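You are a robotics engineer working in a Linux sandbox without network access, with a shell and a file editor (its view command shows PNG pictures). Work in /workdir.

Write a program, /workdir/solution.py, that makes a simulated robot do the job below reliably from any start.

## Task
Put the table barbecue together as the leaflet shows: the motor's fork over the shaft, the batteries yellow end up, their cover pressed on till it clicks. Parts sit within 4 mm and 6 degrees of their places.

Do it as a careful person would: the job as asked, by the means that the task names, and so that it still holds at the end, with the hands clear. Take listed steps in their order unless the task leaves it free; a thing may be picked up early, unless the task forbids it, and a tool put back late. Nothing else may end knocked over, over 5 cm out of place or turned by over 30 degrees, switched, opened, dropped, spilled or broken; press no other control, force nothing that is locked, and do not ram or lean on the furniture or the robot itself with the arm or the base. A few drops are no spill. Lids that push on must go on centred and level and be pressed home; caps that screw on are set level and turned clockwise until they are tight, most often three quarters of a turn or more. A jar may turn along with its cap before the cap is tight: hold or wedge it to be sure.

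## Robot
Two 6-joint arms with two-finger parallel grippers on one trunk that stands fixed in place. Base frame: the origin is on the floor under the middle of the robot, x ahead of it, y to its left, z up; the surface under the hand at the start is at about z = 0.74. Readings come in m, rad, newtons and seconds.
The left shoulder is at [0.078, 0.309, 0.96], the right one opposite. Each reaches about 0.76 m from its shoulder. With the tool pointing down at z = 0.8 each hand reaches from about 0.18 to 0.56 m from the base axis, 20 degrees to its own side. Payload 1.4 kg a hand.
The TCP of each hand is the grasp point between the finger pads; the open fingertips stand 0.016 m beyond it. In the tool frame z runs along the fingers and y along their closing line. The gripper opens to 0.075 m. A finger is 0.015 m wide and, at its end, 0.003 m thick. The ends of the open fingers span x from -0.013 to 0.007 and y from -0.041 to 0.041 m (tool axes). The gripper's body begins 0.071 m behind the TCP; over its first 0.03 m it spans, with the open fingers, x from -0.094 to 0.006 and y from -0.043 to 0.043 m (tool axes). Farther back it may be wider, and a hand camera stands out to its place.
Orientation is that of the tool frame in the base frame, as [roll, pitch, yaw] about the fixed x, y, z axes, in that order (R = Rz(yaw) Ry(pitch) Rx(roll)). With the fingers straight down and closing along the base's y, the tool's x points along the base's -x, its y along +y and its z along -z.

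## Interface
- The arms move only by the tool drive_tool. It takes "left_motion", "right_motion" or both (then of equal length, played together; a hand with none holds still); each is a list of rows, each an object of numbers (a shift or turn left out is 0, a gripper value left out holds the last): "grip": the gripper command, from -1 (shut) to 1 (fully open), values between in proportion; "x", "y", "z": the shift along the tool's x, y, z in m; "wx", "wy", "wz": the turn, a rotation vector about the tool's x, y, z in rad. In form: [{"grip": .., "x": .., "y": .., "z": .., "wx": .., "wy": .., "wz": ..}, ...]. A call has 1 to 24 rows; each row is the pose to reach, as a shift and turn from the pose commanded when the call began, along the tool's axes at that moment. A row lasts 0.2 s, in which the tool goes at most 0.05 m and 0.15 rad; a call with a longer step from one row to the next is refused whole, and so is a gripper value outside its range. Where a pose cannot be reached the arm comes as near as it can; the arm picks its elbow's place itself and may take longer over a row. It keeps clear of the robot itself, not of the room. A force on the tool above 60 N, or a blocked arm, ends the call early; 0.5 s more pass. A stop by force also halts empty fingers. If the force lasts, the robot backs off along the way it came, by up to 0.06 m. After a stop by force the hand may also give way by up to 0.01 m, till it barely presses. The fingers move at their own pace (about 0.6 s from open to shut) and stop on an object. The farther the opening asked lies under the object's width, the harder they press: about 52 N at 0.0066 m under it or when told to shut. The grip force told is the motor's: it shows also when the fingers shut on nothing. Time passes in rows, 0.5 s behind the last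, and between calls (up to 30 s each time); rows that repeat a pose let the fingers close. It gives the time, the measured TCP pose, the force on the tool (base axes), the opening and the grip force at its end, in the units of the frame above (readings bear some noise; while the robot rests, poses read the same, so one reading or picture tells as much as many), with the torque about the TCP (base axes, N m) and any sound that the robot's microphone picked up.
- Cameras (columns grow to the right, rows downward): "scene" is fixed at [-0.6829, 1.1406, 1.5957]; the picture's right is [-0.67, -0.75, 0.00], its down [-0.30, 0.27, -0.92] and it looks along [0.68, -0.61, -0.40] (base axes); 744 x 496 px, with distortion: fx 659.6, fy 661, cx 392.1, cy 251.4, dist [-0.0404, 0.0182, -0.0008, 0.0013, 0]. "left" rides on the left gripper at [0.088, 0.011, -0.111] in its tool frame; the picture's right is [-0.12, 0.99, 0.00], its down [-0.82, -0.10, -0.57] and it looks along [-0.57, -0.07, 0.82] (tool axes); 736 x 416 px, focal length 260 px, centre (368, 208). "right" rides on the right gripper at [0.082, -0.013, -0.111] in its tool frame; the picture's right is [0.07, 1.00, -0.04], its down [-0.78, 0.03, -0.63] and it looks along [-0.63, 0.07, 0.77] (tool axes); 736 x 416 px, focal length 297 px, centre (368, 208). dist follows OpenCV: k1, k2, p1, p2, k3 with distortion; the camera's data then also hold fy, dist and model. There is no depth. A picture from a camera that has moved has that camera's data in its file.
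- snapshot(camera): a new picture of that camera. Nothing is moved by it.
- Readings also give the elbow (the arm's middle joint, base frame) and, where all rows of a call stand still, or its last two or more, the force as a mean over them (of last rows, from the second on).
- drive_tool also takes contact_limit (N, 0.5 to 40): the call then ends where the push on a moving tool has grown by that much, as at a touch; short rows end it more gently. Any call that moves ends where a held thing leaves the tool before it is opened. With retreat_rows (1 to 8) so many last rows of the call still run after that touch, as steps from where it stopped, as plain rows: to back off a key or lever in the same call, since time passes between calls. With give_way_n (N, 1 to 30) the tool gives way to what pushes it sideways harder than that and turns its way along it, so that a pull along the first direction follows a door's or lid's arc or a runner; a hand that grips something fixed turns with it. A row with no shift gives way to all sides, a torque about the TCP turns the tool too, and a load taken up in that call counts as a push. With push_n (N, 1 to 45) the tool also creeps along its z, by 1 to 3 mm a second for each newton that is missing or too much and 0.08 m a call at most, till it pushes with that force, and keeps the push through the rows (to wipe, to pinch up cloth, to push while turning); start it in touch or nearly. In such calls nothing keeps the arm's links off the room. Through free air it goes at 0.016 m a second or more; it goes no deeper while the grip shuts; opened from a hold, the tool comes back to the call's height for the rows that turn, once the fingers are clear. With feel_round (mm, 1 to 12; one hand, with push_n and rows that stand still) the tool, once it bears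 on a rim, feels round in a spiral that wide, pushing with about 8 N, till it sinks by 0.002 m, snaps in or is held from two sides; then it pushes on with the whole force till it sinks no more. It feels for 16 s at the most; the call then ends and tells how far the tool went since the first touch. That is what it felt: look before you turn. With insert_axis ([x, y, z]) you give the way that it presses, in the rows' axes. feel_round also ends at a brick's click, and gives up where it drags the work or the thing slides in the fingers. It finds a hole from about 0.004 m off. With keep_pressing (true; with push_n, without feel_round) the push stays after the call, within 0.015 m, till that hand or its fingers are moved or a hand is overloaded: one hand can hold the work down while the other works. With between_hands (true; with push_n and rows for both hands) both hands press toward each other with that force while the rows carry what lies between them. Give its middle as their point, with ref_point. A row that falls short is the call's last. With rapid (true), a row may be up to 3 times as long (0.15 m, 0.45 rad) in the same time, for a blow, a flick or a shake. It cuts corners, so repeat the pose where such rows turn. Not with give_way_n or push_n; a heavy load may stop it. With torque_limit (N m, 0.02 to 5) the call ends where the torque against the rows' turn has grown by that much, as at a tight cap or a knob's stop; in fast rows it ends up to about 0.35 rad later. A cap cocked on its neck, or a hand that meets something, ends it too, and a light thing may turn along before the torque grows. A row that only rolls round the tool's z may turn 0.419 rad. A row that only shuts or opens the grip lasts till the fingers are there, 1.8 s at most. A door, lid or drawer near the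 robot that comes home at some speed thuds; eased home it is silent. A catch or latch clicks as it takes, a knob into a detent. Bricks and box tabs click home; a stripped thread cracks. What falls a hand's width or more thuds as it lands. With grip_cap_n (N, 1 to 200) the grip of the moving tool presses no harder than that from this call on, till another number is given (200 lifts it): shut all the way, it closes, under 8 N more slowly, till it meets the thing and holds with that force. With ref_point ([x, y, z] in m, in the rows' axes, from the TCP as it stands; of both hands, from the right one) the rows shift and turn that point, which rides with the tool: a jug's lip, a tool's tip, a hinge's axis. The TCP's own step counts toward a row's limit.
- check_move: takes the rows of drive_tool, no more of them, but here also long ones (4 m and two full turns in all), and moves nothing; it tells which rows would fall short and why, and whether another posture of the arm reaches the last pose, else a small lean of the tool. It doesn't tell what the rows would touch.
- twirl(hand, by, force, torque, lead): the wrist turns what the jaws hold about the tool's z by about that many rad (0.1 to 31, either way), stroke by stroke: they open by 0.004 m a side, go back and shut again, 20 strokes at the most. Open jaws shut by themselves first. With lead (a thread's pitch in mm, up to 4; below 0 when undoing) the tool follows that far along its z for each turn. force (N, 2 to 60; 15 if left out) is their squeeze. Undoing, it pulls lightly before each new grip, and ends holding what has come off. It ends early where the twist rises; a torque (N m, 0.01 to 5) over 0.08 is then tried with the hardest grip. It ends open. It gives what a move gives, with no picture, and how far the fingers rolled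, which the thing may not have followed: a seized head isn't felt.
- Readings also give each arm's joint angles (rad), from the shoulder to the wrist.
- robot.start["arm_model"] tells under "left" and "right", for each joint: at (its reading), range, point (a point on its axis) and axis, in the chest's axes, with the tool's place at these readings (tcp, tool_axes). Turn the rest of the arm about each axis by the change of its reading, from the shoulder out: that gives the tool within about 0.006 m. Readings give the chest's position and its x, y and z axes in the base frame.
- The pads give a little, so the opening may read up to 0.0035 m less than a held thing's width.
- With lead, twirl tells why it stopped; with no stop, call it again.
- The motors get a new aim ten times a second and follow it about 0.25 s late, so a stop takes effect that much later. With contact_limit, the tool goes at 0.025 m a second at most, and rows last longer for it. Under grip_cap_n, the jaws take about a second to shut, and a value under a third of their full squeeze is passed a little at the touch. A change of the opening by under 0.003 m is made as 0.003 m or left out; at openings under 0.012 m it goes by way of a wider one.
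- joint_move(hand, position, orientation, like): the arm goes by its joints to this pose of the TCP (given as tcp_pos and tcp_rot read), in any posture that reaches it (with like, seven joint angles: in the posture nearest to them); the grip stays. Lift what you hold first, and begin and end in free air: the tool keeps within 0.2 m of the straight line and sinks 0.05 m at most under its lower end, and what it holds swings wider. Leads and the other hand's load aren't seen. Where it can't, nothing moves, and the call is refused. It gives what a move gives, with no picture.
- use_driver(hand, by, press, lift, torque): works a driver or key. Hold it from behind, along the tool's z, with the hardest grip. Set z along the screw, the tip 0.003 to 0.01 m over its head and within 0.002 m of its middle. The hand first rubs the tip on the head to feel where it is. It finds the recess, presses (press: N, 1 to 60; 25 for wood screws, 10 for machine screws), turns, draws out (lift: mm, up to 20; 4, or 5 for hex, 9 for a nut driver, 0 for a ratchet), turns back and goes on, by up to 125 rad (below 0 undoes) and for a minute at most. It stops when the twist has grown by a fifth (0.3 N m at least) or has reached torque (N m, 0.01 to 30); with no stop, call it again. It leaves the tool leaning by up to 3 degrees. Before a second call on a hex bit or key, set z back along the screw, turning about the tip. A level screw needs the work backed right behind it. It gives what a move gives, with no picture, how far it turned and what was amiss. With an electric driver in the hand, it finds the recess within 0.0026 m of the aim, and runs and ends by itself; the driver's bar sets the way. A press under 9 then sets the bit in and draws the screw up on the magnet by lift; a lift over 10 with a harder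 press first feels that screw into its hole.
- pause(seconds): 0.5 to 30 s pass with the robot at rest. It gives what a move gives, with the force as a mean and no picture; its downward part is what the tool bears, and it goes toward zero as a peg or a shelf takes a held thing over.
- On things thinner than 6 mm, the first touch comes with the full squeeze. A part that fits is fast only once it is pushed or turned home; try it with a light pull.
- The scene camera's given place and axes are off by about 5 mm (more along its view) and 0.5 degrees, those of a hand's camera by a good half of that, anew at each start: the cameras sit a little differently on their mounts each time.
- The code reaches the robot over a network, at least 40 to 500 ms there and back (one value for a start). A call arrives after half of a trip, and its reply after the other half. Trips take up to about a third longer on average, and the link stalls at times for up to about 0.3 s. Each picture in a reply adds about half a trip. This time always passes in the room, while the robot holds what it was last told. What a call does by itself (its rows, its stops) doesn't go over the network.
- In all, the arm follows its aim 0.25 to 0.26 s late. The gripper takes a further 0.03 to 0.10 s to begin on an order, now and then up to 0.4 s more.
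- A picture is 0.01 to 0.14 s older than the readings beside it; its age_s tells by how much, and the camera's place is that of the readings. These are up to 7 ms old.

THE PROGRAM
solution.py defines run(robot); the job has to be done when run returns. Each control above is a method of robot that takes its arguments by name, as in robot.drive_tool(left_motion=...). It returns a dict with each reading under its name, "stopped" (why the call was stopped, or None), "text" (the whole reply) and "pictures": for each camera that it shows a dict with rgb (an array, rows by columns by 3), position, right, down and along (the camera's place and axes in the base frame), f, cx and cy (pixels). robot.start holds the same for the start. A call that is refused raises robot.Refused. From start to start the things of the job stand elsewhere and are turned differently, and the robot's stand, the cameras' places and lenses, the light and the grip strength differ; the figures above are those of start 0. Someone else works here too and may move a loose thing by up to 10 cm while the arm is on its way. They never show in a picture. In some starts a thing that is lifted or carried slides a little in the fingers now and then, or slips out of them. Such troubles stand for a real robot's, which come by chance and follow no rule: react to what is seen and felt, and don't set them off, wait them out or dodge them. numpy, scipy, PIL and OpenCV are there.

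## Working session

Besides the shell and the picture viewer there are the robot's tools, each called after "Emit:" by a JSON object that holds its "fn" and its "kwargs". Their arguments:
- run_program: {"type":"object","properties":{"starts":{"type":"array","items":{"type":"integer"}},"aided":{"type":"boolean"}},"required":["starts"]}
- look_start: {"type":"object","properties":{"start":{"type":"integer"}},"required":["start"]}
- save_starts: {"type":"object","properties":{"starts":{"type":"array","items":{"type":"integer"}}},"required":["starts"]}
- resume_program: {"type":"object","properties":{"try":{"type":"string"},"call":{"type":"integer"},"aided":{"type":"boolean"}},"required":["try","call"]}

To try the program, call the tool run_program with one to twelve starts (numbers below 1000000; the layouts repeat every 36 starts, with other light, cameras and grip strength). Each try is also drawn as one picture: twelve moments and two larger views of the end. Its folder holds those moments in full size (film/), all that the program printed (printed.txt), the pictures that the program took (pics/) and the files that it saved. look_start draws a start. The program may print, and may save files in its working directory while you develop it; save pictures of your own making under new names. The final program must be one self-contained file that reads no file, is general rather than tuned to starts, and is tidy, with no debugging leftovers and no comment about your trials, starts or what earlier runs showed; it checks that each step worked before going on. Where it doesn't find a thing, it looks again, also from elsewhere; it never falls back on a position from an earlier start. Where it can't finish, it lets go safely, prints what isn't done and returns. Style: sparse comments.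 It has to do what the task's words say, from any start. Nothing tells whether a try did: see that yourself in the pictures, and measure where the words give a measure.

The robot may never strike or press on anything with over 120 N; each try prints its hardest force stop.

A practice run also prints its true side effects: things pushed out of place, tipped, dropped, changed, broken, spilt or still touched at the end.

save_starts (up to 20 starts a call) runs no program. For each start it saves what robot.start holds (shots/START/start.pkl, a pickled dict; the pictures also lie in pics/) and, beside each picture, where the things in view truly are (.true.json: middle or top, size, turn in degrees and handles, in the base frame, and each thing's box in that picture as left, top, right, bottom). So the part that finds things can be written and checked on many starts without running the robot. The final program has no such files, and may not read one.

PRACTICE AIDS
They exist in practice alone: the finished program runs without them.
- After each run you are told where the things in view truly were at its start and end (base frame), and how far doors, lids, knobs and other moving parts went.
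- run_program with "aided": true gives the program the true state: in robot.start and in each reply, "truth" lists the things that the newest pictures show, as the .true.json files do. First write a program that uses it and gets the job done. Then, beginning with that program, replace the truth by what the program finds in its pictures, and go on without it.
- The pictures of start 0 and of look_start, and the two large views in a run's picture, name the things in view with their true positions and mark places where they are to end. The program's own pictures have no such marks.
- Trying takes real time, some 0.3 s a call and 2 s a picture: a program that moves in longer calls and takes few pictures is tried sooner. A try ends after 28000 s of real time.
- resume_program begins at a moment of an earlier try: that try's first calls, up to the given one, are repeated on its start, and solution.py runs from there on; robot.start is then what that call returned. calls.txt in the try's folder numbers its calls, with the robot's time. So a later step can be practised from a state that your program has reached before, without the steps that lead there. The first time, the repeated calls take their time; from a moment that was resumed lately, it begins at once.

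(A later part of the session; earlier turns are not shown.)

```bash
cd /workdir && ls && wc -l src/*.py && cat src/a_geom.py src/b_parts.py
```

```text
dev
pics
runs
shots
solution.py
src
start0
view
   243 src/a_geom.py
   232 src/b_parts.py
   251 src/c_view.py
   343 src/d_arm.py
   333 src/e_room.py
   255 src/f_find.py
   343 src/g_plan.py
   464 src/i_job.py
  2464 total
"""Puts the table barbecue together.

Every part is found by fitting the edges of a solid model to the pictures. The hands are
steered by where their own cameras see the part and its seat.
"""
from copy import copy
from functools import cache, partial
from itertools import product

import cv2
import numpy as np
from numpy.linalg import inv, norm
from scipy.linalg import block_diag
from scipy.sparse import csr_matrix
from scipy.sparse.csgraph import dijkstra
from scipy.spatial import ConvexHull
from scipy.spatial.transform import Rotation

MM = 0.001
DEG = np.pi / 180
UP = np.array([0.0, 0.0, 1.0])
HANDS = ("left", "right")


class Trouble(Exception):
    """A step has not worked."""


class Lost(Trouble):
    """A thing is not where it was thought to be."""

    def __init__(self, thing):
        super().__init__(f"the {thing.kind.name} is not where it should be")
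        self.thing = thing


# ---------------------------------------------------------------- geometry

def pose(rotation=np.eye(3), position=(0, 0, 0)):
    count = np.broadcast_shapes(np.shape(rotation)[:-2], np.shape(position)[:-1])
    m = np.zeros(count + (4, 4))
    m[..., :3, :3], m[..., :3, 3], m[..., 3, 3] = rotation, position, 1
    return m


def shift(x=0.0, y=0.0, z=0.0):
    return pose(position=np.stack(np.broadcast_arrays(x, y, z), -1))


def about(axis, angle):
    i, j = (axis + 1) % 3, (axis + 2) % 3
    m = np.zeros(np.shape(angle) + (3, 3))
    m[..., axis, axis] = 1
    m[..., i, i] = m[..., j, j] = np.cos(angle)
    m[..., j, i] = np.sin(angle)
    m[..., i, j] = -m[..., j, i]
    return m


rx, ry, rz = (partial(about, axis) for axis in range(3))


def turn(vector):
    matrix = Rotation.from_rotvec(np.reshape(vector, (-1, 3))).as_matrix()
    return matrix.reshape(np.shape(vector) + (3,))


def turn_of(rotation):
    return Rotation.from_matrix(rotation.reshape(-1, 3, 3)).as_rotvec().reshape(rotation.shape[:-1])


def unit(v):
    return v / np.maximum(norm(v, axis=-1, keepdims=True), 1e-12)


def wrap(angle, period=2 * np.pi):
    return (angle + period / 2) % period - period / 2


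def yaw_of(m):
    return np.arctan2(m[..., 1, 0], m[..., 0, 0])


def apply(m, points):
    """The points moved by a pose, or by each of many poses."""
    origin = m[:3, 3] if m.ndim == 2 else m[..., None, :3, 3]
    return np.asarray(points) @ m[..., :3, :3].mT + origin


def nudged(m, twist):
    """The pose shifted by twist[:3] and turned about its own origin by twist[3:]."""
    return pose(turn(twist[..., 3:]) @ m[..., :3, :3], m[..., :3, 3] + twist[..., :3])


def twist_between(a, b):
    return np.concatenate([b[..., :3, 3] - a[..., :3, 3],
                           turn_of(b[..., :3, :3] @ a[..., :3, :3].mT)], -1)


def lever(arm):
    """Maps a twist about one point to the twist about a point that lies `arm` from it."""
    m = np.eye(6)
    m[:3, 3:] = np.cross(arm, np.eye(3))
    return m


def both(rotation):
    return np.kron(np.eye(2), rotation)


def sigmas(x, y, z, roll, pitch, yaw):
    return np.array([x * MM, y * MM, z * MM, roll * DEG, pitch * DEG, yaw * DEG])


def combinations(*values):
    return [grid.ravel() for grid in np.meshgrid(*values, indexing="ij")]


# ---------------------------------------------------------------- solid models

class Solid:
    """A convex solid between two rings of corners. Edges are rows of x, y, z and a radius."""

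    def __init__(self, low, high, edges=None):
        low, high = np.asarray(low, float), np.asarray(high, float)
        self.corners = np.r_[low, high]
        if edges is None:
            edges = np.r_[ring_edges(low), ring_edges(high), with_radius(np.stack([low, high], 1))]
        self.edges = edges


def with_radius(pairs):
    return np.concatenate([pairs, np.zeros((len(pairs), 2, 1))], 2)


def ring_edges(ring):
    return with_radius(np.stack([ring, np.roll(ring, 1, 0)], 1))


def circle(centre, axis, radius):
    a = unit(np.cross(axis, np.eye(3)[np.argmin(np.abs(axis))]))
    b = np.cross(unit(np.asarray(axis, float)), a)
    t = np.arange(24)[:, None] * np.pi / 12
    return np.asarray(centre) + radius / np.cos(np.pi / 24) * (np.cos(t) * a + np.sin(t) * b)


def prism(outline, axis, low, high):
    outline = np.asarray(outline, float)
    return Solid(np.insert(outline, axis, low, 1), np.insert(outline, axis, high, 1))


def box(x0, x1, y0, y1, z0, z1):
    return prism([(x0, y0), (x1, y0), (x1, y1), (x0, y1)], 2, z0, z1)


def walls(x0, x1, y0, y1, z0, z1, t):
    return [box(x0, x1, y0, y0 + t, z0, z1), box(x0, x1, y1 - t, y1, z0, z1),
            box(x0, x0 + t, y0 + t, y1 - t, z0, z1), box(x1 - t, x1, y0 + t, y1 - t, z0, z1)]


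def rod(a, b, ra, rb=None, rims=(True, True)):
    a, b = np.asarray(a, float), np.asarray(b, float)
    rb = ra if rb is None else rb
    rings = circle(a, b - a, ra), circle(b, b - a, rb)
    edges = [np.array([[[*a, side * ra], [*b, side * rb]] for side in (1, -1)])]
    edges += [ring_edges(ring) for ring, sharp in zip(rings, rims) if sharp]
    return Solid(*rings, np.concatenate(edges))


class Shape:
    """A union of convex solids, given in millimetres, with points along its edges."""

    def __init__(self, solids, marks=(), step=2.5):
        faces = [np.unique(ConvexHull(s.corners).equations.round(3), axis=0) for s in solids]
        self.first = np.cumsum([0] + [len(f) for f in faces[:-1]])
        self.faces = (np.concatenate(faces) * [1, 1, 1, MM]).astype(np.float32)
        self.hulls = [s.corners * MM for s in solids]
        self.corners = np.concatenate(self.hulls)
        self.low, self.high = self.corners.min(0), self.corners.max(0)
        self.middle = (self.low + self.high) / 2
        self.extent = norm(self.corners - self.middle, axis=1).max()

        edges = np.concatenate([s.edges for s in solids] + list(marks)) * MM
        along = edges[:, 1] - edges[:, 0]
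        length = norm(along[:, :3], axis=1)
        count = np.maximum(1, np.round(length / (step * MM))).astype(int)
        index = np.repeat(np.arange(len(edges)), count)
        share = np.concatenate([(np.arange(n) + 0.5) / n for n in count])
        samples = edges[index, 0] + share[:, None] * along[index]
        tangent = unit(along[index, :3])

        a = unit(np.cross(tangent, [0.53, 0.64, 0.55]))
        b = np.cross(tangent, a)
        filled = sum(self.depth(samples[:, :3] + 0.4 * MM * (np.cos(t) * a + np.sin(t) * b)) > 0
                     for t in np.arange(16) * np.pi / 8)
        marked = index >= len(edges) - sum(len(m) for m in marks)
        keep = marked | (samples[:, 3] != 0) | (filled < 8)
        self.source = index[keep], share[keep]  # build: drop
        self.points, self.radius = samples[keep, :3], samples[keep, 3]
        self.tangent, self.length = tangent[keep], (length / count)[index][keep]
        probes = np.r_[self.corners, self.points]
        self.probes = probes[np.unique(np.floor(probes / 0.012), axis=0, return_index=True)[1]]

    def joined(self, pieces):
        """This shape as it looks with other shapes on it, each at a pose in its axes."""
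        whole = copy(self)
        for shape, at in pieces:
            whole.first = np.r_[whole.first, len(whole.faces) + shape.first]
            whole.faces = np.r_[whole.faces, np.float32(shape.faces @ inv(at))]
            whole.points = np.r_[whole.points, apply(at, shape.points)]
            whole.tangent = np.r_[whole.tangent, shape.tangent @ at[:3, :3].T]
            whole.radius = np.r_[whole.radius, shape.radius]
            whole.length = np.r_[whole.length, shape.length]
        return whole

    def heights(self, points):
        return self.faces[:, :3] @ points.T.astype(np.float32) + self.faces[:, 3:]

    def depth(self, points):
        """How far each point lies inside the shape; outside, about minus its distance."""
        return -np.maximum.reduceat(self.heights(points), self.first).min(0)

    def distance(self, points, within):
        """About how far each point is from the shape; only roughly where that is over `within`."""
        far = norm(points - points.clip(self.low, self.high), axis=-1)
        near = far < within
        if near.any():
            far[near] = np.maximum(-self.depth(points[near]), np.where(far[near] > 0, far[near], -1))
        return far

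    def hides(self, eye, points, margin=-0.2 * MM):
        start = self.heights(eye[None]) - np.float32(margin)
        rate = self.heights(points) - np.float32(margin) - start
        rate[np.abs(rate) < 1e-9] = 1e-9
        at = -start / rate
        enter = np.maximum.reduceat(np.where(rate < 0, at, 0), self.first)
        leave = np.minimum.reduceat(np.where(rate > 0, at, 1), self.first)
        return (np.maximum(enter, 0) < np.minimum(leave, 1)).any(0)

    def outline(self, eye):
        """Edge points as seen from the eye; those of round solids lie on the silhouette."""
        side = unit(np.cross(self.tangent, self.points - eye))
        return self.points + self.radius[:, None] * side
from a_geom import *  # build: drop


# ---------------------------------------------------------------- the kit, at its nominal size

SIDES = (1, -1)
NOTCHES, SLOTS = np.outer((38.5, 46), np.arange(6) - 2.5)
TROUGH_FLOOR = np.transpose(combinations(np.arange(-100, 101, 25), np.arange(-50, 51, 25), 45)) * MM


def trough_solids():
    solids = walls(-120.6, 120.6, -72.3, 72.3, 45.4, 109.2, 2.8)
    solids += [box(-117.8, 117.8, -69.5, 69.5, 45.4, 47.7)]
    for sx in SIDES:
        for sy in SIDES:
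            solids += [box(sx * 72.4, sx * 101.4, sy * 77.4, sy * 80.3, 79.5, 109.2),
                       box(sx * 72.4, sx * 75.4, sy * 72.3, sy * 77.4, 79.5, 109.2),
                       box(sx * 98.4, sx * 101.4, sy * 72.3, sy * 77.4, 79.5, 109.2),
                       rod((sx * 112.7, sy * 52.7, 45.4), (sx * 112.7, sy * 82.6, 2), 3.7,
                           rims=(0, 0)),
                       box(sx * 105.9, sx * 119.5, sy * 72.9, sy * 86.6, 0, 1)]
        ends = sx * 120.6, sx * 126.5
        pin = sx * 123.4, 113.8
        solids += [rod((sx * 112.7, -78.6, 3), (sx * 112.7, 78.6, 3), 3, rims=(0, 0)),
                   box(*ends, 48.3, 121.3, 88.2, 106.9),
                   prism([(85.1, 106.9), (92.6, 106.9), (92.6, 114.2), (90, 119), (85.1, 119)],
                         0, *ends),
                   prism([(121.3, 106.9), (100.6, 106.9), (100.6, 114.2), (103.2, 119),
                          (121.3, 119)], 0, *ends),
                   rod((*pin, 119), (*pin, 158), 2.9, rims=(0, 0)),
                   rod((*pin, 148), (*pin, 150), 7.6),
                   rod((*pin, 158), (*pin, 165), 2.9, 1.2, rims=(0, 1))]
    solids += walls(139.1, 181.4, 60.9, 132, 67.9, 84.2, 2.95)
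    return solids + [box(142, 178.5, 63.8, 129.1, 67.9, 71.3), box(120.6, 139.1, 59, 70, 61.6, 71.3)]


def grate_solids():
    """Most of the bars have no edges, lest they be taken for their neighbours."""
    bars = [box(x - 2.6, x + 2.6, -65.5, 65.5, 6.5, 9.8) for x in np.linspace(-111, 111, 14)]
    for bar in bars[1:4] + bars[5:9] + bars[10:-1]:
        bar.edges = bar.edges[:0]
    return ([box(-16.5, 16.5, -3.7, 3.7, 9.8, 39.8), box(-20.7, 20.7, -5.5, 5.5, 39.8, 54.4)]
            + [box(-113.5, 113.5, s * 53.1, s * 58.7, 0, 6.5) for s in SIDES] + bars)


def rest_solids():
    def flank(x, side):
        return [(x + side * 3.4, 20), (x + side * 3.4, 29), (x + side * 8.2, 36.9)]

    teeth = [flank(a, 1) + flank(b, -1)[::-1] for a, b in zip(NOTCHES, NOTCHES[1:])]
    teeth += [flank(s * NOTCHES[-1], s) + [(s * 120.3, 36.9), (s * 120.3, 20)] for s in SIDES]
    return ([box(-120.3, 120.3, -1.7, 1.7, 0, 20)] + [prism(t, 1, -1.7, 1.7) for t in teeth]
            + [box(s * 76, s * 97.4, -1.7, 1.7, -27.2, 0) for s in SIDES])


def rest_rack_solids():
    return ([box(-105.7, 105.7, -43.4, 43.4, 0, 5.7), box(-105.7, 105.7, -18.6, 18.6, 5.7, 21.8)]
            + [box(-105.7, 105.7, s * 23.9, s * 43.4, 5.7, 21.8) for s in SIDES])


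def turned(*sections):
    """Round sections along x, each as its two ends, their radii and which rims are sharp."""
    return [rod((a, 0, 0), (b, 0, 0), ra, rb, rims) for a, b, ra, rb, *rims in sections]


def shaft_solids():
    return turned((-137.7, -117, 2.5, 2.5, 1, 0), (-117, 117, 6.1, 6.1, 1, 1),
                  (117, 137.7, 2.5, 2.5, 0, 1))


def cradle_solids():
    solids = [box(-96.3, 96.3, -17.3, 17.3, 0, 4.6)]
    for s in SIDES:
        solids += [box(s * 74.2, s * 89.4, -17.3, 17.3, 4.6, 14.1)]
        solids += [box(s * 74.2, s * 89.4, t * 7.7, t * 17.3, 14.1, 21.9) for t in SIDES]
    return solids


def motor_solids():
    return ([box(-17.2, 17.2, -31.5, 31.5, 0.6, 65), box(-27.8, -17.2, -8.6, 8.6, 44.5, 46.7)]
            + [box(-27.8, -17.2, s * 4.6, s * 8.6, 33, 44.5) for s in SIDES],
            rims(13, (0, 15.2, 65.1), (0, -15.2, 65.1)))


def battery_solids():
    return ([rod((0, 0, 0.2), (0, 0, 45.6), 12.3, rims=(1, 0)),
             rod((0, 0, 45.6), (0, 0, 46.5), 12.3, 11.4, rims=(0, 1))], rims(12.3, (0, 0, 32.3)))


def cover_solids():
    mouth = box(-17.8, 17.8, -32.2, 32.2, 0.1, 1).corners[:4]
    return [box(-20.6, 20.6, -35, 35, 0.2, 28.7)], [ring_edges(mouth)]


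def spit_solids():
    return turned((-135.7, -120, 6.6, 8.7, 1, 0), (-120, -85, 8.7, 9.6, 0, 0),
                  (-85, -55.8, 9.6, 7, 0, 1), (-55.8, -41.7, 6.7, 6.7, 0, 1),
                  (-41.7, 119, 2.2, 2.2, 0, 0), (119, 131.8, 4.3, 4.3, 1, 0),
                  (131.8, 135.7, 12.8, 12.8, 1, 1))


def spit_rack_solids():
    blocks = list(zip([-143.9, *(SLOTS + 4)], [*(SLOTS - 4), 143.9]))
    return ([box(s * 57.5, s * 72.8, -143.9, 143.9, 0, 21.2) for s in SIDES]
            + [box(s * 57.5, s * 72.8, *block, 21.2, 26.3) for s in SIDES for block in blocks]
            + [box(-57.5, 57.5, s * 129.7, s * 143.9, 0, 8.9) for s in SIDES])


def guard_solids():
    return ([box(-133.7, 133.7, -20.1, 20.1, 0, 2.5), rod((0, 0, 2.5), (0, 0, 11.5), 5.2, rims=(1, 0)),
             rod((0, 0, 11.5), (0, 0, 24.7), 9.4)], rims(3.8, (123.3, 0, 2.5), (-123.3, 0, 2.5)))


def leaflet_solids(size):
    """A board that leans back over its foot. Only the board has edges."""
    wedge = prism(size * np.array([(0, 1), (150, 261), (200, 0)]), 1, -210 * size, 210 * size)
    wedge.edges = ring_edges(wedge.corners[[0, 1, 4, 3]])
    return [wedge]


def rims(radius, *centres):
    return [ring_edges(circle(centre, UP, radius)) for centre in centres]


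DOWN = np.diag([-1.0, 1.0, -1.0])
ALONG, ACROSS, AROUND = (0, 180), (90, -90), range(0, 360, 15)
ROLLS = (0, 12, -12, 25, -25, 40, -40)
RESCUE = 4.5  # the cost of a hold that is meant for fallen parts
PITCHES = (-30, -15, 0, 10, 20, 30, 40, 47, 52, 56, 60)
FLAT, ALL_ROUND = range(46, 68, 2), range(-180, 180, 15)


def holds(point, headings, width, cost=0.0, pitches=PITCHES, lean=0):
    return [(*point, heading, pitch, width, cost, lean) for heading in headings for pitch in pitches]


def tip_holds(back, height, headings, width, cost):
    """Holds that fall short of a part's middle, for parts at the very end of the arm's reach."""
    return [row for heading in headings
            for row in holds(rz(heading * DEG) @ (-back, 0, height), [heading], width, cost, FLAT)]


class Holds:
    """Ways to grip a kind of part: the pads' middle, the tool's axes, the width and a cost."""

    def __init__(self, families):
        rows = np.reshape(sum(families, []), (-1, 8))
        heading, pitch, width, cost, lean = rows[:, 3:].T
        self.points, self.widths = rows[:, :3] * MM, width * MM
        self.axes = rx(lean * DEG) @ rz(heading * DEG) @ ry(-pitch * DEG) @ DOWN
        self.costs = cost + ((pitch / 40) ** 2 - pitch.clip(None, 0) / 40).clip(None, 2.5)
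        self.usual = (heading % 45 == 0) & (pitch % 10 == 0) & (cost < 1.1)
        self.rows = rows  # dev


class Kind:
    """A kind of thing. `yaws` and `rolls` are the turns that leave it the same, `twins` those that
    nearly do, and `lies` those that it can rest in. `lift` and `entry` tell how deep it sits in its
    rack and in its seat, `slack` how loosely, and `play` how far the jaws open past it. It counts
    as seen when the share `plain` of its edges is found."""

    def __init__(self, name, shape, yaws=ALONG, rolls=(0,), twins=(), lies=(np.eye(3),), holds=(),
                 lift=10, entry=0, slack=(1, 1), play=14, plain=0.4):
        self.name, self.shape, self.holds, self.plain = name, shape, Holds(holds), plain
        roll, yaw = combinations(rolls, yaws)
        self.turns, self.period = pose(rz(yaw * DEG) @ rx(roll * DEG)), 2 * np.pi / len(yaws)
        self.turn_costs = (roll != 0) * (2 + np.abs(roll) / 30)
        middle = shift(z=shape.middle[2])
        self.twins = [middle @ pose(twin) @ inv(middle) for twin in twins]
        self.lies = [pose(lie, -(shape.corners @ lie[2]).min() * UP) for lie in lies]
        self.lift, self.entry, self.play = lift * MM, entry * MM, play * MM
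        self.slack = np.multiply(slack, MM)


QUARTER = np.pi / 2
TROUGH = Kind("trough", Shape(trough_solids()), (0,), play=9, plain=0.35, holds=(
    [holds((x, s * 70.9, 93), ALONG, 2.5, abs(x) / 150) for s in SIDES for x in (-45, 0, 45)]
    + [holds((t * 87, s * 74.9, 95), ALONG, 10.8, 0.7) for s in SIDES for t in SIDES]
    + [holds((s * 119.2, y, 93), ACROSS, 2.5, 0.4) for s in SIDES for y in (-30, 15)]))
GRATE = Kind("grate", Shape(grate_solids()), entry=62, slack=(4, 4), plain=0.33,
             holds=[holds((0, 0, 46), ALONG, 11.6), holds((0, 0, 46), ACROSS, 42.4, 0.6),
                    holds((0, 0, 48), ACROSS, 42.4, 1, (-22, -8))])
REST = Kind("spit rest", Shape(rest_solids()), lies=[rx(QUARTER)], lift=22, entry=27, play=8, plain=0.3,
            holds=[holds((x, 0, 19), ALONG, 3.3, abs(x) / 60) for x in (-38.5, 0, 38.5)]
            + [holds((x, -s * 6, 18.45), ALONG, 37, RESCUE + abs(x) / 60, [0], s * 90)
               for x in (-38.5, 0, 38.5) for s in SIDES])
SHAFT = Kind("worm shaft", Shape(shaft_solids()), rolls=ROLLS, lift=14, entry=11, slack=(3, 1.4),
             play=9, plain=0.28,
             holds=[holds((x, 0, 2), ALONG, 13.4, abs(x) / 35 + 0.4 * (lean == 0), lean=lean)
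                    for x in (-40, 0, 40) for lean in (0, -8)]
             + [holds((s * 80, 0, 2), ALONG, 13.4, RESCUE) for s in SIDES])
MOTOR = Kind("motor", Shape(*motor_solids(), 1.5), (0,), twins=[rz(np.pi), rx(np.pi), ry(np.pi)],
             lies=[rx(k * QUARTER) for k in range(4)] + [ry(QUARTER), ry(-77 * DEG)], entry=12.5,
             holds=[holds((0, 0, 50), ALONG, 63.4), holds((0, 0, 58), ACROSS, 34.6, 0.4),
                    holds((0, 0, 33), ALONG, 63.4, RESCUE, ALL_ROUND),
                    holds((0, 0, 16), ACROSS, 34.6, RESCUE, [p for p in ALL_ROUND if abs(p) > 80])])
BATTERY = Kind("battery", Shape(*battery_solids(), 1.5), AROUND, twins=[ry(np.pi)],
               lies=[ry(k * QUARTER) for k in range(3)], entry=30,
               holds=[holds((0, 0, 40), AROUND, 25), tip_holds(4, 44, (0, 5, 10), 25, 2),
                      tip_holds(7, 46, (0, 5, 10), 25, 4), holds((0, 0, 27), [0], 25, RESCUE, ALL_ROUND)])
COVER = Kind("battery cover", Shape(*cover_solids(), 1.5), twins=[rx(np.pi)],
             lies=[np.eye(3), rx(QUARTER), ry(QUARTER)], entry=28,
             holds=[holds((0, 0, 17), ACROSS, 41.6), holds((0, 0, 21), ALONG, 70.5, 3),
                    tip_holds(14, 21, ACROSS, 41.6, 1.5), tip_holds(26, 22, ACROSS, 41.6, 2.5),
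                    tip_holds(14, 22, ALONG, 70.5, 4.5),
                    holds((0, 0, 14.5), ACROSS, 41.6, RESCUE, ALL_ROUND),
                    holds((-16, 0, 14.5), [0], 28.7, RESCUE, (70, 90, 110), 90),
                    holds((-16, 0, 14.5), [0], 28.7, RESCUE, (70, 90, 110), -90)])
SPIT = Kind("spit", Shape(spit_solids()), (0,), ROLLS, lift=14, entry=17, slack=(3, 1.2), play=6,
            holds=[holds((x, 0, 0), ALONG, 3.8, x / 100) for x in (0, 35)]
            + [holds((-80, 0, 0), ALONG, 18, 1), holds((80, 0, 0), ALONG, 3.8, RESCUE)])
GUARD = Kind("cog guard", Shape(*guard_solids()), lies=[np.eye(3), rx(116 * DEG)], entry=16,
             holds=[holds((0, 0, 17), AROUND, 19.2), tip_holds(4, 21, AROUND, 19.2, 2)])
REST_RACK = Kind("rack of the rests", Shape(rest_rack_solids()))
CRADLE = Kind("cradle of the shaft", Shape(cradle_solids()))
SPIT_RACK = Kind("rack of the spits", Shape(spit_rack_solids()), (0,))
LEAFLETS = [Kind("leaflet", Shape(leaflet_solids(size), step=6), (0,), plain=0.72)
            for size in np.arange(0.86, 1.15, 0.02)]

# What each rack holds, where, and how loosely.
STOCK = {REST_RACK: [(REST, (0, s * 21.2, 31.8), sigmas(2, 1.5, 0.5, 3, 0.2, 0.4)) for s in SIDES],
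         CRADLE: [(SHAFT, (0, 0, 21.9), sigmas(2, 0.8, 0.5, 0, 0.2, 0.4))],
         SPIT_RACK: [(SPIT, (-37.9, y, 23.5), sigmas(2, 1.2, 0.7, 0, 0.3, 0.6)) for y in SLOTS]}

# The leaflet's steps, with each part's seat in the trough's axes: its place and its turn.
STEPS = ([(GRATE, (0, 0, 47.7), 0)]
         + [(REST, (0, s * 74.85, 110.5), 0) for s in SIDES]
         + [(SHAFT, (0, 96.6, 110.6), 0), (MOTOR, (160.25, 96.45, 72.1), 0)]
         + [(BATTERY, (160.25, 96.45 + s * 15.2, 106.3), 0) for s in SIDES]
         + [(COVER, (160.25, 96.45, 131), 0)]
         + [(SPIT, (x, -37.9, 133.6), 90) for x in NOTCHES[::-1]]
         + [(GUARD, (0, 113.8, 150), 0)])
```

```bash
cd /workdir && cat src/c_view.py
```

```text
from a_geom import *  # build: drop


# ---------------------------------------------------------------- pictures

BINS = 12


class View:
    """One picture with its edge points, and for each direction the nearest one to each pixel."""

    def __init__(self, picture, camera):
        rgb = np.ascontiguousarray(picture["rgb"])
        self.f = float(picture["f"])
        self.centre = np.array([picture["cx"], picture["cy"]]) - 0.5
        if picture.get("dist") is not None:
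            ideal = np.array([[self.f, 0, self.centre[0]], [0, self.f, self.centre[1]], [0, 0, 1]])
            lens = ideal.copy()
            lens[1, 1] = picture.get("fy", self.f)
            maps = cv2.initUndistortRectifyMap(lens, np.asarray(picture["dist"], float), None,
                                               ideal, rgb.shape[1::-1], cv2.CV_32FC1)
            rgb = cv2.remap(rgb, *maps, cv2.INTER_CUBIC, borderMode=cv2.BORDER_REPLICATE)
        self.rgb, self.camera = rgb, camera
        self.height, self.width = rgb.shape[:2]
        self.clear = np.zeros(rgb.shape[:2], np.uint8)
        self.clear[3:-3, 3:-3] = 1
        lab = cv2.cvtColor(rgb.astype(np.float32) / 255, cv2.COLOR_RGB2Lab)
        self.lab = cv2.GaussianBlur(lab, (0, 0), 0.6)
        self.nearest = self.hints = None

    def find_edges(self):
        gx = cv2.Sobel(self.lab, cv2.CV_32F, 1, 0, scale=1 / 8)
        gy = cv2.Sobel(self.lab, cv2.CV_32F, 0, 1, scale=1 / 8)
        tensor = np.dstack([(gx * gx).sum(2), (gx * gy).sum(2), (gy * gy).sum(2)])
        xx, xy, yy = tensor.transpose(2, 0, 1)
        size = np.sqrt((xx + yy + np.hypot(xx - yy, 2 * xy)) / 2)
        xx, xy, yy = cv2.GaussianBlur(tensor, (0, 0), 1.0).transpose(2, 0, 1)
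        floor = max(0.9, 1.7 * np.median(size))
        row, col = np.nonzero((size > floor) & (self.clear > 0))
        xx, xy, yy, here = xx[row, col], xy[row, col], yy[row, col], size[row, col]
        angle = np.arctan2(2 * xy, xx - yy) / 2
        across = np.c_[np.cos(angle), np.sin(angle)]
        pixel = np.c_[col, row]
        ahead, behind = between(size, pixel + across), between(size, pixel - across)
        straight = np.hypot(xx - yy, 2 * xy) / (xx + yy)
        peak = (here > ahead) & (here >= behind) & (straight > 0.45)
        offset = (ahead - behind)[peak] / (2 * (2 * here - ahead - behind)[peak])
        self.edge = np.r_[[[-1e4, -1e4]], pixel[peak] + offset[:, None] * across[peak]]
        self.strength = np.r_[0, here[peak] ** 2 / (here[peak] ** 2 + (1.4 * floor) ** 2)]
        row, col, angle = row[peak], col[peak], angle[peak]
        self.nearest = np.zeros((BINS, self.height, self.width), np.int32)
        for k in range(BINS):
            index = np.nonzero(np.abs(wrap(angle - k * np.pi / BINS, np.pi)) < 19 * DEG)[0]
            if len(index):
                empty = np.ones((self.height, self.width), np.uint8)
                empty[row[index], col[index]] = 0
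                labels = cv2.distanceTransformWithLabels(empty, cv2.DIST_L2, 3,
                                                         labelType=cv2.DIST_LABEL_PIXEL)[1]
                self.nearest[k] = np.r_[0, index + 1][labels]

    def find_hints(self):
        """For each direction, at half size: how much nearer an edge is than is usual thereabouts."""
        if self.nearest is None:
            self.find_edges()
        pixels = np.dstack(np.meshgrid(np.arange(0, self.width, 2), np.arange(0, self.height, 2)))
        hints = []
        for found in self.nearest[:, ::2, ::2]:
            near = self.strength[found] * np.exp(-((self.edge[found] - pixels) ** 2).sum(2) / 18)
            hints.append(near - cv2.GaussianBlur(near, (0, 0), 8))
        self.hints = np.float32(hints)

    @property
    def eye(self):
        return self.camera[:3, 3]

    def project(self, points):
        p = (points - self.eye) @ self.camera[:3, :3]
        return self.f * p[..., :2] / np.maximum(p[..., 2:], 1e-3) + self.centre, p[..., 2]

    def ray(self, pixels):
        p = (np.asarray(pixels, float) - self.centre) / self.f
        return np.insert(p, 2, 1, -1) @ self.camera[:3, :3].T

    def on_level(self, pixels, z):
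        ray = self.ray(pixels)
        return self.eye + ray * (z - self.eye[2]) / np.minimum(ray[..., 2:], -1e-3)

    def index(self, pixels):
        whole = np.clip(np.rint(pixels), 0, [self.width - 1, self.height - 1]).astype(int)
        return whole[..., 1], whole[..., 0]

    def shows(self, points):
        pixels, depth = self.project(points)
        return (self.clear[self.index(pixels)] > 0) & (depth > 0.02)

    def blank(self, corners, margin=0):
        """Leaves out the part of the picture that a convex body covers."""
        depth = self.project(corners)[1] - 0.015
        i, j = np.nonzero((depth > 0)[:, None] & (depth <= 0))
        cuts = corners[i] + (corners[j] - corners[i]) * (depth[i] / (depth[i] - depth[j]))[:, None]
        pixels = self.project(np.r_[corners[depth > 0], cuts])[0]
        if len(pixels):
            hull = cv2.convexHull(np.rint(pixels).astype(np.int32))
            cv2.fillConvexPoly(self.clear, hull, 0)
            if margin:
                cv2.polylines(self.clear, [hull], True, 0, 2 * margin)

    def blank_balls(self, centres, radii):
        for pixel, depth, radius in zip(*self.project(centres), radii):
            if depth > radius:
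                cv2.circle(self.clear, np.rint(pixel).astype(int), int(self.f * radius / depth), 0, -1)


def between(image, pixels):
    low = np.floor(pixels).astype(int)
    (x, y), (u, v) = low.T, (pixels - low).T
    return ((image[y, x] * (1 - u) + image[y, x + 1] * u) * (1 - v)
            + (image[y + 1, x] * (1 - u) + image[y + 1, x + 1] * u) * v)


def thinned(index, most):
    step = max(1.0, len(index) / most)
    return index[np.arange(0, len(index) - 0.5, step).astype(int)], step


def visible_edges(view, shape, at, scale, others=(), most=500):
    """Indices and places of the shape's edge points that nothing hides."""
    eye = apply(inv(at), view.eye) / scale
    points = shape.outline(eye)
    index, sparse = thinned(np.nonzero(view.shows(apply(at, points * scale)))[0], 4 * most)
    index = index[~shape.hides(eye, points[index])]
    for other, other_at in others:
        into = inv(other_at)
        start, ends = apply(into, view.eye), apply(into @ at, points[index] * scale)
        near = norm(np.cross(unit(ends - start), other.middle - start), axis=1) < other.extent
        if near.any():
            near[near] = other.hides(start, ends[near], 0.4 * MM)
            index = index[~near]
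    index, sparser = thinned(index, most)
    return index, points[index] * scale, shape.length[index] * scale * sparse * sparser


def match(view, poses, points, tangents, lengths, width):
    """For many poses at once: the edge points' misses in pixels, slopes, weights and lengths."""
    if view.nearest is None:
        view.find_edges()
    seen = inv(view.camera) @ poses
    axes = seen[:, :3, :3].transpose(0, 2, 1)
    arm, tangent = points @ axes, tangents @ axes
    p = arm + seen[:, None, :3, 3]
    depth = np.maximum(p[..., 2:], 0.01)
    flat = p[..., :2] / depth
    along = tangent[..., :2] - flat * tangent[..., 2:]
    stretch = np.hypot(along[..., 0], along[..., 1]) + 1e-9
    nx, ny = -along[..., 1] / stretch, along[..., 0] / stretch
    pixels = view.f * flat + view.centre
    direction = np.rint(np.arctan2(ny, nx) * BINS / np.pi).astype(int) % BINS
    found = view.nearest[(direction, *view.index(pixels))]
    gap = view.edge[found] - pixels
    miss = gap[..., 0] * nx + gap[..., 1] * ny
    aside = gap[..., 0] * ny - gap[..., 1] * nx
    weight = view.strength[found] * np.exp(-0.5 * ((miss / width) ** 2 + (aside / (width + 1)) ** 2))
    zoom = view.f / depth[..., 0]
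    push = np.stack([nx, ny, -nx * flat[..., 0] - ny * flat[..., 1]], -1) * zoom[..., None]
    slope = np.concatenate([push, np.cross(arm, push)], -1) @ both(view.camera[:3, :3]).T
    return miss, slope, weight, lengths * stretch * zoom


class Fit:
    """A fitted pose, how well the picture fixes it, and the share of its edges that were found."""

    def __init__(self, at, information=np.zeros((6, 6)), pull=np.zeros(6), score=0.0, length=0.0):
        self.at, self.information, self.pull = at, information, pull
        self.score, self.length, self.evidence = score, length, (score - 0.25) * length

    def over(self, score):
        return bool(self.length > 50 and self.score > score)


PER_PIXEL = 0.15
SCATTER = np.random.default_rng(0).normal(size=(600, 6)).clip(-2.2, 2.2)
SCATTER[0] = 0


def fit_shape(view, shape, guess, spread, scale, others=(), tries=60):
    """Fits the shape's edges from many starts around a guess whose covariance is `spread`."""
    prior = inv(spread + np.eye(6) * 1e-10)
    twists = SCATTER[:tries] @ np.linalg.cholesky(spread + np.eye(6) * 1e-10).T
    stages = [(130, (5, 4, 3, 2, 1.5)), (300, (1.5, 1.2, 1)), (700, (1, 0.8, 0.7, 0.7))]
    at = guess
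    for (most, widths), keep in zip(stages, (max(4, tries // 8), 1, 1)):
        index, points, lengths = visible_edges(view, shape, at, scale, others, most)
        if len(index) < 8:
            return Fit(guess)
        for width in widths:
            poses = nudged(guess, twists)
            miss, slope, weight, length = match(view, poses, points, shape.tangent[index],
                                                lengths, width)
            weighted = (slope * (weight * length * PER_PIXEL / max(1, width) ** 2)[..., None])
            information = weighted.transpose(0, 2, 1) @ slope
            pull = (weighted * miss[..., None]).sum(1)
            score = (weight * length).sum(1) / length.sum(1)
            merit = (score * np.clip(np.median(length.sum(1)) / 12, 12, 60)
                     - 0.25 * ((twists @ prior) * twists).sum(1))
            twists = twists + np.linalg.solve(information + prior,
                                              (pull - twists @ prior)[..., None])[..., 0]
        order = np.argsort(-merit)[:keep]
        best = order[0]
        twists, at = twists[order], poses[best]
    return Fit(at, information[best], pull[best], score[best], length[best].sum())


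ASPECTS = unit(np.array([p for p in product(range(-2, 3), repeat=3) if 2 in np.abs(p)]))


@cache
def sketch(shape, aspect):
    """A few edge points and their directions, spread evenly over the shape as seen from one side."""
    eye = shape.middle + 0.45 * ASPECTS[aspect]
    points = shape.outline(eye)
    lengths = shape.length * norm(np.cross(shape.tangent, ASPECTS[aspect]), axis=1)
    along = np.cumsum(lengths * ~shape.hides(eye, points))
    index = np.searchsorted(along, along[-1] * (np.arange(48) + 0.5) / 48)
    return np.float32(points[index].T), np.float32(shape.tangent[index].T)


def sweep(view, unexplained, shape, poses, scale):
    """For a great many poses: how much speaks for each, and the share of it that is in sight."""
    if view.hints is None:
        view.find_hints()
    middles = apply(poses, shape.middle[None] * scale)[:, 0]
    pixels, depth = view.project(middles)
    inside = np.nonzero((depth > 0.1) & (np.abs(pixels - view.centre) < view.centre + 20).all(1))[0]
    seen = np.float32(inv(view.camera) @ poses[inside])[:, :3]
    aspects = (((view.eye - middles[inside])[:, None] @ poses[inside, :3, :3])[:, 0] @ ASPECTS.T).argmax(1)
    result = np.zeros((2, len(poses)))
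    for aspect in np.unique(aspects):
        points, tangents = sketch(shape, aspect)
        group = np.nonzero(aspects == aspect)[0]
        for some in np.array_split(group, len(group) // 2000 + 1):
            axes = seen[some, :, :3].reshape(-1, 3)
            p = (axes @ (points * np.float32(scale))).reshape(len(some), 3, -1) + seen[some, :, 3:]
            t = (axes @ tangents).reshape(p.shape)
            flat = p[:, :2] / np.maximum(p[:, 2:], 0.01)
            along = t[:, :2] - flat * t[:, 2:]
            direction = np.rint(np.arctan2(along[:, 0], -along[:, 1]) * (BINS / np.pi)).astype(int)
            row, col = view.index(view.f * flat.mT + np.float32(view.centre))
            counts = unexplained[row, col]
            hints = view.hints[direction % BINS, row // 2, col // 2]
            result[:, inside[some]] = (hints * counts).mean(1), counts.mean(1)
    return result
```

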